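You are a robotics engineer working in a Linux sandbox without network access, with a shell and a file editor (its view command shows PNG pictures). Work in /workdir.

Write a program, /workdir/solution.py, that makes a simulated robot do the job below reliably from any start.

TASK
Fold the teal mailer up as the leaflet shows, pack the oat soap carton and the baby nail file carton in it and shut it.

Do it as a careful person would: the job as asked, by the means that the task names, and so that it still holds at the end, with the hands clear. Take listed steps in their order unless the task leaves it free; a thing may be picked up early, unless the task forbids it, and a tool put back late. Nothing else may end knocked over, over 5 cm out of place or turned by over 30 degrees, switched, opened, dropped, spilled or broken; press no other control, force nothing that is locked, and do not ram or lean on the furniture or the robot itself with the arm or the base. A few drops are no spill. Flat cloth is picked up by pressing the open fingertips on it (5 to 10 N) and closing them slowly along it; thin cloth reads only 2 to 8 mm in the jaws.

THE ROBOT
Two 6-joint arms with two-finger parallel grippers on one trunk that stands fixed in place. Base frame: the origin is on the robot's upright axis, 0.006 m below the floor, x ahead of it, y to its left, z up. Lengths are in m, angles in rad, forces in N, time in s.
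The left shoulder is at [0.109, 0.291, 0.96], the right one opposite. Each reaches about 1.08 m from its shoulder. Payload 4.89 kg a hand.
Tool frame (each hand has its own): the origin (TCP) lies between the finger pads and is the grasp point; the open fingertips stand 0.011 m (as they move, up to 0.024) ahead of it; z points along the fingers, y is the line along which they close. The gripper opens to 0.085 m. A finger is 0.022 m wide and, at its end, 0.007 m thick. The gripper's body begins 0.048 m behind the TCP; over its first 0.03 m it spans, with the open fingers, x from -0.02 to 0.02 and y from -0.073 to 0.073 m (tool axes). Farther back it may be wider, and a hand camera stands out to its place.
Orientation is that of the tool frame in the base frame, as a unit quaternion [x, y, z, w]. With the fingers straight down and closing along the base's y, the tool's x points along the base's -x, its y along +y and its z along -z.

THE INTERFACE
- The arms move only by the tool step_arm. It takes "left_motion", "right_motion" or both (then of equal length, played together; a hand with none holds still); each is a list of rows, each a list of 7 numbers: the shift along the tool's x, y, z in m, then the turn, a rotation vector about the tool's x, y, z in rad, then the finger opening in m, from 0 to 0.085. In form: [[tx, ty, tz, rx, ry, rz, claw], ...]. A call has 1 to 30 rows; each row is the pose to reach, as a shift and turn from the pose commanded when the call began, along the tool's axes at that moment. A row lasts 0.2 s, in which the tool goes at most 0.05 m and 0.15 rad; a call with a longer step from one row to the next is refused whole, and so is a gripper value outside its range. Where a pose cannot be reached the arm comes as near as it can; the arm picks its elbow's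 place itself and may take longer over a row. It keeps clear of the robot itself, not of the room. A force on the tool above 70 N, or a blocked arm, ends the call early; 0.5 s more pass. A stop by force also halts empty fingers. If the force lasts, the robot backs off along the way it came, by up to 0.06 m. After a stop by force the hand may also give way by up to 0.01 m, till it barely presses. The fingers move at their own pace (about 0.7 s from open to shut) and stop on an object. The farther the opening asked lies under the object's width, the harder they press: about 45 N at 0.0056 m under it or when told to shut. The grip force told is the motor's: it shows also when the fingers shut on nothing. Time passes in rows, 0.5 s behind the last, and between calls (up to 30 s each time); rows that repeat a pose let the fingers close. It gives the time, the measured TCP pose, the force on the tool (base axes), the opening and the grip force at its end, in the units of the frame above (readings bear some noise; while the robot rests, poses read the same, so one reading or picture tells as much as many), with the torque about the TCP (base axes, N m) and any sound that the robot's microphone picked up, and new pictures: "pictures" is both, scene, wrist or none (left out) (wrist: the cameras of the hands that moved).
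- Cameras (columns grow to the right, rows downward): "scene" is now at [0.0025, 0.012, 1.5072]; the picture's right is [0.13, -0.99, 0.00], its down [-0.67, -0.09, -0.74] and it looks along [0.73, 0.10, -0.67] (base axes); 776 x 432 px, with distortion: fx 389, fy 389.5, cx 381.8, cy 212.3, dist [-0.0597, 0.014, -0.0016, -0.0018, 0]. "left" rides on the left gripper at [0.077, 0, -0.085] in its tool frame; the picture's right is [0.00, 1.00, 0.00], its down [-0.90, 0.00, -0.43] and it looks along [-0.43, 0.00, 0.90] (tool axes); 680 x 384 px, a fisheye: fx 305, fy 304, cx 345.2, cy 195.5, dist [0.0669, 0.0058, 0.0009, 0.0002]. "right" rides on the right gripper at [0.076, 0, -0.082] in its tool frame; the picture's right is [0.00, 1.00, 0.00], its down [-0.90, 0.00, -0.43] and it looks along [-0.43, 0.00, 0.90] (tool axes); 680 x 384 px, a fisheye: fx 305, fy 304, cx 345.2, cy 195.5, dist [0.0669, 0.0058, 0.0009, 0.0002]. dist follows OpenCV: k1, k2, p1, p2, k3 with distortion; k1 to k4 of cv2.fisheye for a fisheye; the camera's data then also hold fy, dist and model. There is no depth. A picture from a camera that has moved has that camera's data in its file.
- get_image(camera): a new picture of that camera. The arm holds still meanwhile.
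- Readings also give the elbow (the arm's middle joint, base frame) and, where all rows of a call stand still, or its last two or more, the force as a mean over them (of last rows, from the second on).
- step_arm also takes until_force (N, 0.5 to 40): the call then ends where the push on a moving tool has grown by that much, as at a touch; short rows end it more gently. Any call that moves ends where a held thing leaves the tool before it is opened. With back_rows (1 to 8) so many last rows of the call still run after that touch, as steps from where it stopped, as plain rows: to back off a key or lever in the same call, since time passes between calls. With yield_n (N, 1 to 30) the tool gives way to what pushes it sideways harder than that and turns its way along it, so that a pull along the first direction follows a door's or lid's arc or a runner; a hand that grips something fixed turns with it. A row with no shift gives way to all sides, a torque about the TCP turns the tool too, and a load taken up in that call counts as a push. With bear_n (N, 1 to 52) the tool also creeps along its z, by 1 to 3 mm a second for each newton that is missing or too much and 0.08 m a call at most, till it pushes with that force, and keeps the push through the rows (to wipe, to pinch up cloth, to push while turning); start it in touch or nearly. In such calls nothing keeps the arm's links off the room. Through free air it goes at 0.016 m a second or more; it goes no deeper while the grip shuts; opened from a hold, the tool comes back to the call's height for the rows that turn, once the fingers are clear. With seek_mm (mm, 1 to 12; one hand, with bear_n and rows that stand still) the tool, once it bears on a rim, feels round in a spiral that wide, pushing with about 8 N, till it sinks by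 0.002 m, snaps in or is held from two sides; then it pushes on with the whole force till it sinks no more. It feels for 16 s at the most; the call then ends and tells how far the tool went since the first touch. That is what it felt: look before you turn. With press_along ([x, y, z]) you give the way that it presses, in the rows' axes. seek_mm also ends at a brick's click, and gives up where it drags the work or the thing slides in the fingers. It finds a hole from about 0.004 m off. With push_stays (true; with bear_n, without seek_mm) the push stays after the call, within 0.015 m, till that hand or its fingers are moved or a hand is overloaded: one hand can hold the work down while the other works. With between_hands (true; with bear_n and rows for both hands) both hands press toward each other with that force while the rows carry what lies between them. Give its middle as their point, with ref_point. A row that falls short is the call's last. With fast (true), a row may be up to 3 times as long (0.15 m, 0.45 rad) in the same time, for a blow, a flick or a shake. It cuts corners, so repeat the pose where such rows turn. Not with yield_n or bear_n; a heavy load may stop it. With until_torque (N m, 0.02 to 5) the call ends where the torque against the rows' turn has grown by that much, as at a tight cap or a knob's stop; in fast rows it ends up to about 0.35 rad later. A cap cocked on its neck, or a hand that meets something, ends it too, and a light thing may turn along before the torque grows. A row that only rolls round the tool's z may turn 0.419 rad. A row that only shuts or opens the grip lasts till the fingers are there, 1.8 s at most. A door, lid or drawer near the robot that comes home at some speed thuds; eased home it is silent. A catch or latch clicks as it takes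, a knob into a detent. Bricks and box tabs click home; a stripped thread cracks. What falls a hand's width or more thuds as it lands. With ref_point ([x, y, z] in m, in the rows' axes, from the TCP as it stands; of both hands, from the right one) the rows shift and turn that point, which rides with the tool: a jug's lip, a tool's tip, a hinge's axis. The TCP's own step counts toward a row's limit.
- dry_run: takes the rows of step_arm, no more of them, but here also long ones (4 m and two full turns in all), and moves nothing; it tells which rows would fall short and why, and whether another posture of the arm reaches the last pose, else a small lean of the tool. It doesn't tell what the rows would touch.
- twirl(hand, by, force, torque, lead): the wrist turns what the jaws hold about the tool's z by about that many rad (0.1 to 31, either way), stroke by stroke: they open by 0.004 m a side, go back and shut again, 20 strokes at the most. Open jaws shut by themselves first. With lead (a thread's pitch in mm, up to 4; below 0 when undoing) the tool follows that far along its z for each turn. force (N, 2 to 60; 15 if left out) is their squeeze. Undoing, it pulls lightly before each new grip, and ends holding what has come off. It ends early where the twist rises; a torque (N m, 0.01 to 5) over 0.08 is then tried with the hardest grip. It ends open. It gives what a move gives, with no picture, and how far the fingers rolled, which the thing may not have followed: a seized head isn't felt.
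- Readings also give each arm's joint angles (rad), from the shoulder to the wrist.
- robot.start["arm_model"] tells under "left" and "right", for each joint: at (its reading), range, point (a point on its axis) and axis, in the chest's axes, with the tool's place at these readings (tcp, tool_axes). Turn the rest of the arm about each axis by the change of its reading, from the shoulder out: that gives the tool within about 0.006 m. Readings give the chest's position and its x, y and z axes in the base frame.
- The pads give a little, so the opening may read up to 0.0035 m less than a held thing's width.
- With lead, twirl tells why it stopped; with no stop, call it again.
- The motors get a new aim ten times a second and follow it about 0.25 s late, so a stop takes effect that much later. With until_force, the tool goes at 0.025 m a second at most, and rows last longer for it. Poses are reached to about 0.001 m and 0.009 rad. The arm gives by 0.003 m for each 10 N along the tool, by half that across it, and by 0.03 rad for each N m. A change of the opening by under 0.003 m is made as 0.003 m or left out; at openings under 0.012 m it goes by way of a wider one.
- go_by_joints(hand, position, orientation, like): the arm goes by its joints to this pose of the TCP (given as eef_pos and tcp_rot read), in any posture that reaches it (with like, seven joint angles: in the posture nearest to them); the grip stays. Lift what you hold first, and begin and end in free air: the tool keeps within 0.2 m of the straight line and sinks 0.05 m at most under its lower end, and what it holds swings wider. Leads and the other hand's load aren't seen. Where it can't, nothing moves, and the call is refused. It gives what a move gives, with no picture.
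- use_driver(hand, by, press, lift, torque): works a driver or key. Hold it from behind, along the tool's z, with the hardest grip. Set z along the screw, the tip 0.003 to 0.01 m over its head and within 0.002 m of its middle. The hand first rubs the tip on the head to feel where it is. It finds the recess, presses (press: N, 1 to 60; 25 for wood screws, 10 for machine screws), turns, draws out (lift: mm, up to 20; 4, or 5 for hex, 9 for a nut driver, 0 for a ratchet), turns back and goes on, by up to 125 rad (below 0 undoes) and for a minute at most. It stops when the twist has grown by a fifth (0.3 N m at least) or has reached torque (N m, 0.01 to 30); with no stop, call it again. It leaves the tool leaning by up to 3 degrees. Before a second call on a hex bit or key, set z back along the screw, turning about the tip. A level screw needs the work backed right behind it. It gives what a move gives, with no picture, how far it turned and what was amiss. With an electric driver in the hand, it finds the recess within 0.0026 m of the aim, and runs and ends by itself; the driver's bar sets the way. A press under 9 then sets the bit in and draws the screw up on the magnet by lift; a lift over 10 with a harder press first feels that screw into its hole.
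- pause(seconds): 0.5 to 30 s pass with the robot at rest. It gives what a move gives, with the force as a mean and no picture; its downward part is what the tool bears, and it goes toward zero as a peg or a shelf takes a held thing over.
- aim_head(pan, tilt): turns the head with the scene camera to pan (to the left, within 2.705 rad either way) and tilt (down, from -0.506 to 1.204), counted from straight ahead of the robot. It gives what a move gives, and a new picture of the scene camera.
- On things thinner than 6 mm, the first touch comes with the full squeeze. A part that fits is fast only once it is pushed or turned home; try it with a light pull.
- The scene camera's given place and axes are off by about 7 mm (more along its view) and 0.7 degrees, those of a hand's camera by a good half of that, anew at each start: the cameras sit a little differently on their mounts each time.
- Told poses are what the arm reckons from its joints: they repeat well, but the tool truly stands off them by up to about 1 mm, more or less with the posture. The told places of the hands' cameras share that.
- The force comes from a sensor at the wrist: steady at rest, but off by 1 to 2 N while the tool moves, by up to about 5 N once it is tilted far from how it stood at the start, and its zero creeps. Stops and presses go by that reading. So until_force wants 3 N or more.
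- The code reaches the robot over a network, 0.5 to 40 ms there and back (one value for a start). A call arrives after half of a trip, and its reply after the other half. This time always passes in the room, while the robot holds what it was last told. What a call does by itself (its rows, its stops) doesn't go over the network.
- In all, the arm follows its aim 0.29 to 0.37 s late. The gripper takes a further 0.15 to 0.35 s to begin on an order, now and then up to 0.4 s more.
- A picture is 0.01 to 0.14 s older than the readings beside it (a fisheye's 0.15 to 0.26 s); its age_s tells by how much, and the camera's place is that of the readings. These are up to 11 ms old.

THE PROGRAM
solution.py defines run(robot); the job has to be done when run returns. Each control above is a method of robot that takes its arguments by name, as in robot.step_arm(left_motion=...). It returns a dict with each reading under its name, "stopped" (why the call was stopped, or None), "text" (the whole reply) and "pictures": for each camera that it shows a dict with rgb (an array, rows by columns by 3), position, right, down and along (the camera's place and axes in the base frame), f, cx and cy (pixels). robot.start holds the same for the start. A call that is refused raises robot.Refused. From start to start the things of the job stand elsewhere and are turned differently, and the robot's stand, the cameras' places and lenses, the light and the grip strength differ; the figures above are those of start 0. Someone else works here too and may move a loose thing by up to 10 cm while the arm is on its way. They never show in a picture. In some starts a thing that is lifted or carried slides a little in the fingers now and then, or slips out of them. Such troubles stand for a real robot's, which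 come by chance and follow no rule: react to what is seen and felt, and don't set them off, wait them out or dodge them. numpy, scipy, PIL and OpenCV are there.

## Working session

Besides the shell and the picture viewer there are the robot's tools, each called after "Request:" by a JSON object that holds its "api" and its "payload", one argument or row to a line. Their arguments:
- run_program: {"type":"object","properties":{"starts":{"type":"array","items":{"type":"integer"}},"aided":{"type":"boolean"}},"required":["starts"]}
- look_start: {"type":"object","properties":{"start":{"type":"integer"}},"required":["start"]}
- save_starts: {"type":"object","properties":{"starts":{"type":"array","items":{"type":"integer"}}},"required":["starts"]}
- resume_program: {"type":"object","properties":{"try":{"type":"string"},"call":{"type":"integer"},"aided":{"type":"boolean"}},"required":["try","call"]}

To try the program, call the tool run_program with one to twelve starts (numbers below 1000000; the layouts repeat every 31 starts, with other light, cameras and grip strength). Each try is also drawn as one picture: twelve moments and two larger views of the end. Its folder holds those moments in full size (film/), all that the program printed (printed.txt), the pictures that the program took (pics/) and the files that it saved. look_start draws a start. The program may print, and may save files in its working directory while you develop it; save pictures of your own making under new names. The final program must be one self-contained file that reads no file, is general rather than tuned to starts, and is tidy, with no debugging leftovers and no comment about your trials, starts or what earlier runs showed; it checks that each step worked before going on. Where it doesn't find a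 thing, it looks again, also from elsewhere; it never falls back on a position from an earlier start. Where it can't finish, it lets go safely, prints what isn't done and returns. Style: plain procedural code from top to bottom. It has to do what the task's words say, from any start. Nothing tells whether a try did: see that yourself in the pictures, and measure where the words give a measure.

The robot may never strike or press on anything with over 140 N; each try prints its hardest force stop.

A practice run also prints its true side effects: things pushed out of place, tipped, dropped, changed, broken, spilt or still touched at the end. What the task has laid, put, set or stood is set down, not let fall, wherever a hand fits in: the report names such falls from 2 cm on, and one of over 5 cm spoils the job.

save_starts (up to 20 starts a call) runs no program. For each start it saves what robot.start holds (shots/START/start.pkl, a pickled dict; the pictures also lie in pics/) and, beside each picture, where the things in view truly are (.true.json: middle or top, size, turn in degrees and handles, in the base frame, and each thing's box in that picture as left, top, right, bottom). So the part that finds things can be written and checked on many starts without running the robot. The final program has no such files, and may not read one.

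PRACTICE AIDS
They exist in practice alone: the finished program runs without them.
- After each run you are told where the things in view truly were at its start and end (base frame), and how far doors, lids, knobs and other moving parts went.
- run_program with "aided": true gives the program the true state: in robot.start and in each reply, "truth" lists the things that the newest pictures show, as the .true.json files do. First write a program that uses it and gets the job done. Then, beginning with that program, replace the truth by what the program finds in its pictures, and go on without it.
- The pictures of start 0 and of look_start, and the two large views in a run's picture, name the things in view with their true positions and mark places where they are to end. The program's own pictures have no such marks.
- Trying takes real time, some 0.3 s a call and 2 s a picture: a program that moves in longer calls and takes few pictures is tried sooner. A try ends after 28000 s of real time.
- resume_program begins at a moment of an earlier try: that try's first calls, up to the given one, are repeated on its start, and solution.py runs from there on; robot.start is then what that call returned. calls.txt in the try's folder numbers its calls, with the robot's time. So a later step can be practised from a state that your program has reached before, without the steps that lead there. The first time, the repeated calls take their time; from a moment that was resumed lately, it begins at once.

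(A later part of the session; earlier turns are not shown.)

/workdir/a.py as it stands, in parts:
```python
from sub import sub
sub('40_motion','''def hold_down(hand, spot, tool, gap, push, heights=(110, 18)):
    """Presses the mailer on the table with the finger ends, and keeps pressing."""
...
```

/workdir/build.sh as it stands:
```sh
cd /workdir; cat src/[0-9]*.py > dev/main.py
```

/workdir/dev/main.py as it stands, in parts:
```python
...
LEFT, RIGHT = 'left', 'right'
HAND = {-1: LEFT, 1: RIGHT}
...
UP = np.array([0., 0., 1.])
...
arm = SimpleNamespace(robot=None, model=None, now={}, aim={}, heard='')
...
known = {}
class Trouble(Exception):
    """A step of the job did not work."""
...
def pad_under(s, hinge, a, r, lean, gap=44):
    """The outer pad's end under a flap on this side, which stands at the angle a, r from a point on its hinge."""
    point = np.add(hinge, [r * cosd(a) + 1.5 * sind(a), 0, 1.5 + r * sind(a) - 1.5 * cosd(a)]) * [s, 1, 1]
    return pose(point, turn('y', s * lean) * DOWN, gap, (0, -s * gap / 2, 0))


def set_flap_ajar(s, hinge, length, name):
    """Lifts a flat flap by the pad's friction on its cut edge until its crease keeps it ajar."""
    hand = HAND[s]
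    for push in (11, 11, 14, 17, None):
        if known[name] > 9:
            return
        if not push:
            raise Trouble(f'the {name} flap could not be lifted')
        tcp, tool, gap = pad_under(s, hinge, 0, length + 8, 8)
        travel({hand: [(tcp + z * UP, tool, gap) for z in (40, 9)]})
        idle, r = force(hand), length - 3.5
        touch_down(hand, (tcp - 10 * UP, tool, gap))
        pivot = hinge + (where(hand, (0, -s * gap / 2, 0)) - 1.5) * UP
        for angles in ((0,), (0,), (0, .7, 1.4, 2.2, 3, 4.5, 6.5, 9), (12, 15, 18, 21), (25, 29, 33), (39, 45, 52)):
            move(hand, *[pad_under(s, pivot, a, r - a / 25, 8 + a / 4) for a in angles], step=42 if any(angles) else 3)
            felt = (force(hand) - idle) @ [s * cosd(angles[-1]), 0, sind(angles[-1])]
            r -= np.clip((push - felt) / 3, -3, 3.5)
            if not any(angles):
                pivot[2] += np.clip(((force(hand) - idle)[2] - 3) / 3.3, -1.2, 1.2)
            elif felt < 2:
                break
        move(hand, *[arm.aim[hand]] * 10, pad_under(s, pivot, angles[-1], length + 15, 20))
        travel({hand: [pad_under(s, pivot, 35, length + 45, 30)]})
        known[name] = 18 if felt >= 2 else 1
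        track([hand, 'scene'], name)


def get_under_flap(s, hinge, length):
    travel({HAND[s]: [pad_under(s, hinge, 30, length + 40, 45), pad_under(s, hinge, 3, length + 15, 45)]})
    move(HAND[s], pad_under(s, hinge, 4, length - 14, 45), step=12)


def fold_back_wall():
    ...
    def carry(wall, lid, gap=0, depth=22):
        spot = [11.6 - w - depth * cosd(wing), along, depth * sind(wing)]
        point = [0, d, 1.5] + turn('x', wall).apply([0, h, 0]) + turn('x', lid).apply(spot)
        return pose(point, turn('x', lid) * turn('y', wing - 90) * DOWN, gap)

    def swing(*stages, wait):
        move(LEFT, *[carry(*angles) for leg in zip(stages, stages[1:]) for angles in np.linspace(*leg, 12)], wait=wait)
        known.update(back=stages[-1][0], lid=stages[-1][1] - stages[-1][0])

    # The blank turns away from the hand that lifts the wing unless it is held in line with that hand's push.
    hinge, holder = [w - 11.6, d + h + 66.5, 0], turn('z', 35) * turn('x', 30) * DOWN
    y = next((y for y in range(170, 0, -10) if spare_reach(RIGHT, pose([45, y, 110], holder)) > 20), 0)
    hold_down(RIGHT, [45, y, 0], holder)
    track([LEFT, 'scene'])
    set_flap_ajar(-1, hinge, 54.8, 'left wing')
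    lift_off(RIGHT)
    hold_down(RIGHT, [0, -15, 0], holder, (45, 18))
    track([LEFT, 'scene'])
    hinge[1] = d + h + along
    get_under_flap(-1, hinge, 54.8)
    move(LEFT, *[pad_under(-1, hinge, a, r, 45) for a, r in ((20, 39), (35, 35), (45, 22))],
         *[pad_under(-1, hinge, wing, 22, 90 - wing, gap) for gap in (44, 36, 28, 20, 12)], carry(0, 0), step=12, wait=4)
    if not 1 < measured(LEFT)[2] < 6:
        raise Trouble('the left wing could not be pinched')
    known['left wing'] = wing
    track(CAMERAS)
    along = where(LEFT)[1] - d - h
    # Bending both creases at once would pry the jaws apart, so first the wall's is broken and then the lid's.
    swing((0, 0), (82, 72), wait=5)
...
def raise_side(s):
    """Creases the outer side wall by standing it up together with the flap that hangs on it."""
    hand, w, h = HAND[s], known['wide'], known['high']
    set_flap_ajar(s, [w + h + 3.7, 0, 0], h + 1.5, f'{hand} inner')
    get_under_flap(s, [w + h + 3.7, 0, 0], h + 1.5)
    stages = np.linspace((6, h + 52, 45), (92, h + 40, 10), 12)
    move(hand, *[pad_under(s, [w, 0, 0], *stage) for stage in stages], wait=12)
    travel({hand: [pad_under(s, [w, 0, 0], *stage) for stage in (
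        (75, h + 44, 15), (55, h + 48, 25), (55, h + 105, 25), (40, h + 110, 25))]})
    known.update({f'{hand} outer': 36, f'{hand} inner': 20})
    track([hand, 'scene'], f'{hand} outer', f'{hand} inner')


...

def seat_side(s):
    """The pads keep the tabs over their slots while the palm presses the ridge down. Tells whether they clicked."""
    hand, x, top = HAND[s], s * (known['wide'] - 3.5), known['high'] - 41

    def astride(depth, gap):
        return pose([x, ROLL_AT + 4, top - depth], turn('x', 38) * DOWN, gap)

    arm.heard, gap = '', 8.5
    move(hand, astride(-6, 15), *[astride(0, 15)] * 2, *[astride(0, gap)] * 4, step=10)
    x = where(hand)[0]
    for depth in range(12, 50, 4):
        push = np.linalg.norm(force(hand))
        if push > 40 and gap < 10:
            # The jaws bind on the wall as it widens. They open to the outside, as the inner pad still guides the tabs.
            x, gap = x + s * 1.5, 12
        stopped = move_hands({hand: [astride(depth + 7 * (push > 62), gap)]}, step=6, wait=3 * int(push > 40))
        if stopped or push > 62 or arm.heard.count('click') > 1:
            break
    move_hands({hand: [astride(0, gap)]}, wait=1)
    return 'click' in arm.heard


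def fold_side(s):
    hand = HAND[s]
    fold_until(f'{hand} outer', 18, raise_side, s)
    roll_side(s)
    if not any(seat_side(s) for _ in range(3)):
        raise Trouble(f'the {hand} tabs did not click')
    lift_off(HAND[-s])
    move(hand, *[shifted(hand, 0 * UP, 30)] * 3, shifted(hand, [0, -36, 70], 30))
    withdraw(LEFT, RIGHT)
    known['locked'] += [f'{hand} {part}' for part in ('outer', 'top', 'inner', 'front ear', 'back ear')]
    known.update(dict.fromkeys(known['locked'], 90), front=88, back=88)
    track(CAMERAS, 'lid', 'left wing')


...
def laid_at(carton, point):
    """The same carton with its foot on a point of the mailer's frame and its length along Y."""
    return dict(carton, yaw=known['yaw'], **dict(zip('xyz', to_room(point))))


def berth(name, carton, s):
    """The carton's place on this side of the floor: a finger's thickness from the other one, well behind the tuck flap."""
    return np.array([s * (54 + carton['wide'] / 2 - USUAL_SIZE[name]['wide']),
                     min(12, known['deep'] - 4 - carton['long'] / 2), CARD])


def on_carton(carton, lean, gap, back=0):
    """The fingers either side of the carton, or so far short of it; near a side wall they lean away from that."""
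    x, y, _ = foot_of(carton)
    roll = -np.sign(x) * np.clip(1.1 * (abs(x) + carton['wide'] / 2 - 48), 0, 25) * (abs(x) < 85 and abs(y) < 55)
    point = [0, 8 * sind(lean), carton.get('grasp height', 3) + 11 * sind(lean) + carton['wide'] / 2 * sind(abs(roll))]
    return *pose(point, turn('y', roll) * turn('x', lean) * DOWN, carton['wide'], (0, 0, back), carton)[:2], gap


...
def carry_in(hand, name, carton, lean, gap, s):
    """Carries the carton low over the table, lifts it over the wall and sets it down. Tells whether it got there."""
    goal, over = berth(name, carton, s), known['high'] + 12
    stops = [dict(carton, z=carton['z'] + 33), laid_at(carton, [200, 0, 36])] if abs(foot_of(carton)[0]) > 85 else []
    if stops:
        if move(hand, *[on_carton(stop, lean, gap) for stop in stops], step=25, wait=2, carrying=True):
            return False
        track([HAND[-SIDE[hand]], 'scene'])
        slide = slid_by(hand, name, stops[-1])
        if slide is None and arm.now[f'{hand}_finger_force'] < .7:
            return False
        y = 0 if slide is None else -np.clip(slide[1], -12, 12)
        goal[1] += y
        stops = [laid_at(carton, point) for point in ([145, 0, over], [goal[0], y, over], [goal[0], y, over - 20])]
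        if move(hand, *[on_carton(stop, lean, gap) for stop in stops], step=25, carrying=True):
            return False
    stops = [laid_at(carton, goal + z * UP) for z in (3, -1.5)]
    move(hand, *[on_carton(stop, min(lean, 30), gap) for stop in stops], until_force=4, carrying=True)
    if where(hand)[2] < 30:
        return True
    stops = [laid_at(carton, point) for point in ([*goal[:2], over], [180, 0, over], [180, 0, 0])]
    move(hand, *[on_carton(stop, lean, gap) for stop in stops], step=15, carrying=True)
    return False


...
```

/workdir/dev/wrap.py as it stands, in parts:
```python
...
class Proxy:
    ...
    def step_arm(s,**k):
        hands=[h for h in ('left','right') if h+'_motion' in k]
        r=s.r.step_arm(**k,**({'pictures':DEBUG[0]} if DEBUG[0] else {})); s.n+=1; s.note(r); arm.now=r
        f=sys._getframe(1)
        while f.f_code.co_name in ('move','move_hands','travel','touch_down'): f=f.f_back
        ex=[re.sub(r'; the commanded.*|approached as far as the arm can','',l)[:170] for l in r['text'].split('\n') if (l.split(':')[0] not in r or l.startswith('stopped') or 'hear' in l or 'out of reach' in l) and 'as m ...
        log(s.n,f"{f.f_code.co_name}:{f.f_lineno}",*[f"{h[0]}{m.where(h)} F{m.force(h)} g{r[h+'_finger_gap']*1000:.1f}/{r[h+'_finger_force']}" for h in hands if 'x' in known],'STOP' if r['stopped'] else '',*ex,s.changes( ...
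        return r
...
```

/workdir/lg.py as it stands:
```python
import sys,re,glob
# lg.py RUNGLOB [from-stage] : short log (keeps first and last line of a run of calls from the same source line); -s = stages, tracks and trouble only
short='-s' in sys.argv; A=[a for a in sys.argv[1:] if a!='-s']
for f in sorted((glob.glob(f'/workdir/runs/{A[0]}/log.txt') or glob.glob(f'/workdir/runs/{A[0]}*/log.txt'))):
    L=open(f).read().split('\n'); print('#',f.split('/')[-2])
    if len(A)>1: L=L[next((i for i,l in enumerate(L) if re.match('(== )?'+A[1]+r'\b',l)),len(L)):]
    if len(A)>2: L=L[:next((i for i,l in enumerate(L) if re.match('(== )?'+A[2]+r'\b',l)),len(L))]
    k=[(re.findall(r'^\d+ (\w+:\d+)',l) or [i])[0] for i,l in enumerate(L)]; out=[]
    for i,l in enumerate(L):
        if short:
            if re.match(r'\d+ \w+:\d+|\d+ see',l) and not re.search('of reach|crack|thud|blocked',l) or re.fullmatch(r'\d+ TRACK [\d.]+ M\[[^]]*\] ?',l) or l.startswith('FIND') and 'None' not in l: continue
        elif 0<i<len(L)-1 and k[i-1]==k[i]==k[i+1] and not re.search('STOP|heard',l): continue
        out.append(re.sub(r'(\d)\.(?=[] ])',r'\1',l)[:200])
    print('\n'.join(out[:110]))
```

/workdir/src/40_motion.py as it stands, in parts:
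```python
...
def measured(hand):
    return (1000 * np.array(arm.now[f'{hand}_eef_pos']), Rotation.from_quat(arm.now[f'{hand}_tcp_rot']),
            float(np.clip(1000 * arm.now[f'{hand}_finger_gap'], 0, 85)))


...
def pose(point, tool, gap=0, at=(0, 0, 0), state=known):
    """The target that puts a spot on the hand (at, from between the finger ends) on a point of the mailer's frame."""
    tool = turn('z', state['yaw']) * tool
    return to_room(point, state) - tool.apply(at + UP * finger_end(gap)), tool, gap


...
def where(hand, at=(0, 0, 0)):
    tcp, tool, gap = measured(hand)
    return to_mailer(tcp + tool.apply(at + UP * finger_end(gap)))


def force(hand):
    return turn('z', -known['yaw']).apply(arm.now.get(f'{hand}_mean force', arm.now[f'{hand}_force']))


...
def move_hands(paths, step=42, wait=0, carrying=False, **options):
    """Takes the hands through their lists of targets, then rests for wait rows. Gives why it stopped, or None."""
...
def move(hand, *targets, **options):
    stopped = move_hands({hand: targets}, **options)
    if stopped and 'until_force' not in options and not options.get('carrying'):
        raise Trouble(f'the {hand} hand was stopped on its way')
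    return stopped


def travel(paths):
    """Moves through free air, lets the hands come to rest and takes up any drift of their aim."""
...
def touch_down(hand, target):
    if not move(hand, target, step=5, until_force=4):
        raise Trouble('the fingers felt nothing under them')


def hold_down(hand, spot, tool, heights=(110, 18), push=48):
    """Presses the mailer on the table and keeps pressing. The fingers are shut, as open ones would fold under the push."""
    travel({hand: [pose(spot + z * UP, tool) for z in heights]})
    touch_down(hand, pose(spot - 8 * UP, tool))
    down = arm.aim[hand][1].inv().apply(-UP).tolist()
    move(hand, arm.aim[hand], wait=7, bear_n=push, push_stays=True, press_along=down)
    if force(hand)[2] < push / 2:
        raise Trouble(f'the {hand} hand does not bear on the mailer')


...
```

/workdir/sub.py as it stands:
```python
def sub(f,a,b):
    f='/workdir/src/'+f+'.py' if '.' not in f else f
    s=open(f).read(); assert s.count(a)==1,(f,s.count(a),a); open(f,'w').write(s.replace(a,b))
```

```bash
cd /workdir
python3 - <<'E'
from sub import sub
sub('40_motion','''def hold_down(hand, spot, tool, heights=(110, 18), push=48):
    """Presses the mailer on the table and keeps pressing. The fingers are shut, as open ones would fold under the push."""
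    travel({hand: [pose(spot + z * UP, tool) for z in heights]})
    touch_down(hand, pose(spot - 8 * UP, tool))
    down = arm.aim[hand][1].inv().apply(-UP).tolist()
    move(hand, arm.aim[hand], wait=7, bear_n=push, push_stays=True, press_along=down)
    if force(hand)[2] < push / 2:
        raise Trouble(f'the {hand} hand does not bear on the mailer')
''','''def bear_down(hand, push=46):
    arm.aim[hand] = (*measured(hand)[:2], 0)
    down = arm.aim[hand][1].inv().apply(-UP).tolist()
    move(hand, arm.aim[hand], wait=7, bear_n=push, push_stays=True, press_along=down)
    if force(hand)[2] < push / 2:
        raise Trouble(f'the {hand} hand does not bear on the mailer')


def hold_down(hand, spot, tool, heights=(110, 18)):
    """Presses the mailer on the table and keeps pressing. The fingers are shut, as open ones would fold under the push."""
    travel({hand: [pose(spot + z * UP, tool) for z in heights]})
    touch_down(hand, pose(spot - 8 * UP, tool))
    bear_down(hand)
''')
sub('60_fold','''    """Lifts a flat flap by the pad's friction on its cut edge until its crease keeps it ajar."""
    hand = HAND[s]
    for push in (11, 11, 14, 17, None):
        if known[name] > 9:
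            return
''','''    """Lifts a flat flap by the pad's friction on its cut edge till it stays ajar. Gives its hinge at the height felt."""
    hand, pivot = HAND[s], np.array(hinge)
    for push in (11, 11, 14, 17, None):
        if known[name] > 9:
            return pivot
''')
sub('60_fold','''    travel({HAND[s]: [pad_under(s, hinge, 30, length + 40, 45), pad_under(s, hinge, 3, length + 15, 45)]})
    move(HAND[s], pad_under(s, hinge, 4, length - 14, 45), step=12)
''','''    travel({HAND[s]: [pad_under(s, hinge, 30, length + 40, 45), pad_under(s, hinge, 10, length + 17, 45)]})
    move(HAND[s], *[pad_under(s, hinge, a, length + 15, 45) for a in (7, 5, 4, 3)],
         pad_under(s, hinge, 4, length - 14, 45), step=12)
''')
sub('60_fold','''    set_flap_ajar(-1, hinge, 54.8, 'left wing')
''','''    pivot = set_flap_ajar(-1, hinge, 54.8, 'left wing')
''')
sub('60_fold','''    hinge[1] = d + h + along
    get_under_flap(-1, hinge, 54.8)
''','''    hinge[1] = pivot[1] = d + h + along
    get_under_flap(-1, pivot, 54.8)
''')
sub('60_fold','''    set_flap_ajar(s, [w + h + 3.7, 0, 0], h + 1.5, f'{hand} inner')
    get_under_flap(s, [w + h + 3.7, 0, 0], h + 1.5)
''','''    pivot = set_flap_ajar(s, [w + h + 3.7, 0, 0], h + 1.5, f'{hand} inner')
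    get_under_flap(s, pivot, h + 1.5)
''')
sub('60_fold','''        move(LEFT, *[carry(*angles) for leg in zip(stages, stages[1:]) for angles in np.linspace(*leg, 12)], wait=wait)
        known.update(back=stages[-1][0], lid=stages[-1][1] - stages[-1][0])
''','''        path = [carry(*angles) for leg in zip(stages, stages[1:]) for angles in np.linspace(*leg, 12)]
        overloaded = move_hands({LEFT: path}, wait=wait)
        if overloaded:
            reached = np.argmin([np.linalg.norm(tcp - measured(LEFT)[0]) for tcp, *_ in path])
            bear_down(RIGHT, 36)
            move(LEFT, *path[reached:], step=4, wait=wait)
        known.update(back=stages[-1][0], lid=stages[-1][1] - stages[-1][0])
''')
sub('60_fold','''def seat_side(s):''','''def seat_side(s, hardest):''')
sub('60_fold','''        push = np.linalg.norm(force(hand))
        if push > 40 and gap < 10:''','''        push = np.linalg.norm(force(hand))
        if push > hardest:
            break
        if push > 40 and gap < 10:''')
sub('60_fold','''any(seat_side(s) for _ in range(3))''','''any(seat_side(s, hardest) for hardest in (57, 57, 70, 70, 70))''')
sub('70_pack','''[s * (54 + carton''','''[s * (57 + carton''')
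sub('70_pack','''    stops = [laid_at(carton, goal + z * UP) for z in (3, -1.5)]
    move(hand, *[on_carton(stop, min(lean, 30), gap) for stop in stops], until_force=4, carrying=True)
    if where(hand)[2] < 30:
''','''    # A finger that lands on the other carton ends the way down early; the hand then moves aside and goes on.
    for aside in (0, 3, 6):
        path = [on_carton(laid_at(carton, goal + [s * aside, 0, z]), min(lean, 30), gap) for z in (3, -1.5)]
        if aside:
            move(hand, (np.r_[path[0][0][:2], measured(hand)[0][2] + 3], *path[0][1:]), carrying=True)
        move(hand, *path, until_force=4, carrying=True)
        if measured(hand)[0][2] < path[0][0][2] + 4:
            break
    if where(hand)[2] < 30:
''')
s=open('dev/wrap.py').read()
s=s.replace("""if 'x' in known],'STOP'""","""if 'x' in known],*[f"H{np.linalg.norm(m.force(h)):.0f}" for h in ('left','right') if h not in hands and 'x' in known and np.linalg.norm(m.force(h))>20],'STOP'""")
open('dev/wrap.py','w').write(s)
E
sh build.sh; cat res.sh; cat full.py; python3 lg.py 070_start103 flaps | tail -45
```

```text
# res.sh RUN CALL stage [stage..] : dev solution that resumes there
r=$1; c=$2; shift; shift
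sed "s/play(robot,STAGES)/play(robot,[s for s in STAGES if s[0] in '$*'],('$r',$c))/" full.py > solution.py
import sys; sys.path.insert(0,'/workdir/dev')
from wrap import *
from main import *
def walls():
    DEBUG[0]="scene"; fold_back_wall()
def home():
    DEBUG[0]='scene'; shut_lid()
STAGES=[("place",lay_blank_ready),("walls",fold_walls_and_ears),('sides',fold_sides),('pack',pack_cartons),('flaps',fold_lid_flaps),('home',home)]
def run(robot):
    play(robot,STAGES)
363 TRACK 0.04 M[-1.5 -0.3 1.3 0.2 0 ]
364 shut_lid:1431 l[0 -43.4 130.2] F[-0.9 0.3 0.1] g56.4/0.0 
365 shut_lid:1432 l[9.9 -38.5 102.8] F[-0.9 -0.8 1.5] g56.9/0.5 soap[34 5.6 14.8 2.2 0 ] file[-34.9 1.1 12.8 1.2 0 ] tuck=55 lid=65
366 pin_mailer:1395 r[157.7 0.5 113.7] F[-0.6 -0.5 -0.9] g72.5/0.1 
368 TRACK 0.05 M[-1.6 -6.8 1.3 -1.4 0 ] tuck 42/55
369 hold_down:615 r[97.1 -0.1 73.9] F[-0.9 0.1 -0.7] g72.5/0.2 
370 hold_down:616 r[96.9 0.3 67 ] F[-0.6 0.5 0.9] g72.5/0.1 STOP 
371 hold_down:618 r[95.7 1.1 65.7] F[-0.1 -3.7 29.4] g78.0/21.6 
372 steer_tuck_flap_in:1403 l[10.7 -41.9 91.5] F[-0.9 -1.7 0.8] g54.0/0.4 tuck=75 lid=69
374 steer_tuck_flap_in:1403 l[10.4 -33.9 86.7] F[0.3 -1.5 0.2] g43.2/0.2 STOP stopped in row 2 (right hand): the held thing left the tool soap[25.3 20.5 14.8 -7.4 0 ] file[-44.4 26.8 12.8 -8.4 0 ] tuc
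378 steer_tuck_flap_in:1403 l[10 -31.1 85.4] F[0.7 -1.9 -0.1] g39.1/0.2 
379 steer_tuck_flap_in:1406 l[9.9 -47.4 90.8] F[-1.4 -0.1 1 ] g60.0/0.5 tuck=54 lid=78
380 shut_lid:1439 l[10.1 -48.4 59.4] F[0.2 0 6.1] g63.6/1.6 soap[21.1 10.1 25.8 -6.4 17 ] file[-48.3 25.5 25.8 -6.4 17 ] tuck=37 lid=87
381 lift_off:630 l[9.6 -49.7 77.2] F[-0.5 -1 1.1] g60.4/0.7 soap[22.1 23.2 14.8 -3.4 0 ] file[-48.1 34.6 12.8 -3.4 0 ] tuck=46 lid=83
382 withdraw:638 l[-200.5 -80.1 179.9] F[-0.8 -0.6 0.5] g84.4/0.1 soap[21.1 35.2 14.8 -2.4 0 ] file[-49 45.5 12.8 -2.4 0 ] lid=61
383 lift_off:630 r[97.1 0.1 45.5] F[-0.4 -0.5 -0.8] g72.5/0.1 
384 lift_off:630 r[95.4 0.9 85.4] F[-0.3 -0.6 -0.8] g72.5/0.1 
385 withdraw:638 r[199.6 -80.6 179.6] F[-1.3 -0.9 -1.1] g84.4/0.2 
386 lid_is_shut:1414 l[-200.3 20.2 49.6] F[-1.2 -0.4 0.9] g84.4/0.0 
388 see M[-12.4 52.5 1.3 -2.4 0 ]
389 TRACK 0.08 M[1.3 -0.3 1.3 0 0 ] lid 73/61 tuck 93/46
390 lid_is_shut:1418 l[-200.1 -79 180.7] F[-0.9 -0.6 0.7] g84.4/0.0 
392 TRACK 0.05 M[-1.3 -1.1 1.3 0.1 0 ] tuck 51/46
393 shut_lid:1431 l[-0.2 -45.1 127.7] F[-0.6 -0.5 -0.1] g57.6/0.0 
394 shut_lid:1432 l[10.6 -39.7 100.1] F[-0.5 -1.2 1.1] g57.6/0.5 M[0.9 5.2 1.3 2.1 0 ] soap[36 -9.6 14.8 2.1 0 ] file[-35.1 -5.3 12.8 2.1 0 ] tuck=55 lid=67
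395 pin_mailer:1395 r[157 -0 113.5] F[-0.6 -0.4 -0.9] g72.5/0.0 
397 TRACK 0.04 M[1.5 -0.7 1.3 0.2 0 ]
398 hold_down:615 r[97.5 -0.1 73.4] F[-0.8 -0.2 -0.3] g72.5/0.1 M[1.4 0.3 1.3 0.2 0 ]
399 hold_down:616 r[97.6 0.4 66.8] F[-0.2 -0.1 0.6] g72.7/0.2 STOP 
400 hold_down:618 r[96.9 0.9 64.8] F[0.3 -3.5 28.3] g79.2/22.4 rw=89
401 steer_tuck_flap_in:1403 l[10.3 -43.1 88.2] F[-2 -2.7 0.9] g54.8/1.6 M[0.5 -0.8 1.3 -0.8 0 ] tuck=74 lid=71
402 steer_tuck_flap_in:1403 l[10.6 -38.3 84.9] F[-0.1 -1 0 ] g49.9/0.1 STOP stopped in row 2 (right hand): the held thing left the tool M[-7.3 18.6 1.3 -0.8 0 ] soap[30.4 1.9 14.8 -0.8 0 ] file[-42.7 
407 steer_tuck_flap_in:1403 l[10.3 -31.2 83.4] F[0.4 -1.7 -0.5] g39.1/0.4 tuck=59
408 steer_tuck_flap_in:1406 l[10.1 -47.8 90.3] F[-0.4 -0.6 1.5] g60.7/0.1 M[-8.4 31.5 1.3 0.2 0 ] tuck=54 lid=78
409 shut_lid:1439 l[9.8 -47.4 54.4] F[0.2 -0.4 5.2] g63.6/1.6 M[-11.3 8.2 1.3 -4.8 0 ] soap[25.5 -10.6 14.8 -5.8 0 ] file[-47.2 4.9 12.8 -5.8 0 ] tuck=40 lid=87
410 lift_off:630 l[9.8 -48.6 71.8] F[-0.8 -0.9 1.4] g61.2/0.1 M[-11 15.2 1.3 -3.8 0 ] soap[26.8 -2.4 14.8 -3.8 0 ] file[-45.7 11.1 12.8 -3.8 0 ] tuck=43
411 withdraw:638 l[-200.5 -79.4 179.8] F[-0.7 -0.7 0.4] g84.4/0.1 M[-11.2 17.2 1.3 -2.8 0 ] lid=61
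412 lift_off:630 r[97.2 -0.2 44.9] F[-0.8 -0.7 -1 ] g72.5/0.1 
413 lift_off:630 r[96.6 1 86.7] F[-0.4 -0.6 -0.8] g72.5/0.1 
414 withdraw:638 r[199.8 -80.3 179.7] F[-1.2 -1 -1.2] g84.4/0.0 
415 lid_is_shut:1414 l[-200 20.3 49.8] F[-0.9 -0.8 1.1] g84.4/0.1 
418 TRACK 0.12 M[1.8 -1.3 1.3 0.4 0 ] tuck 98/43
419 lid_is_shut:1418 l[-199.9 -79.7 180.4] F[-1.3 -0.9 0.5] g84.4/0.2 
FAILED home Trouble('the lid is not shut with its flaps inside')
```

```bash
cd /workdir; cp full.py solution.py
```

```text
(no output)
```

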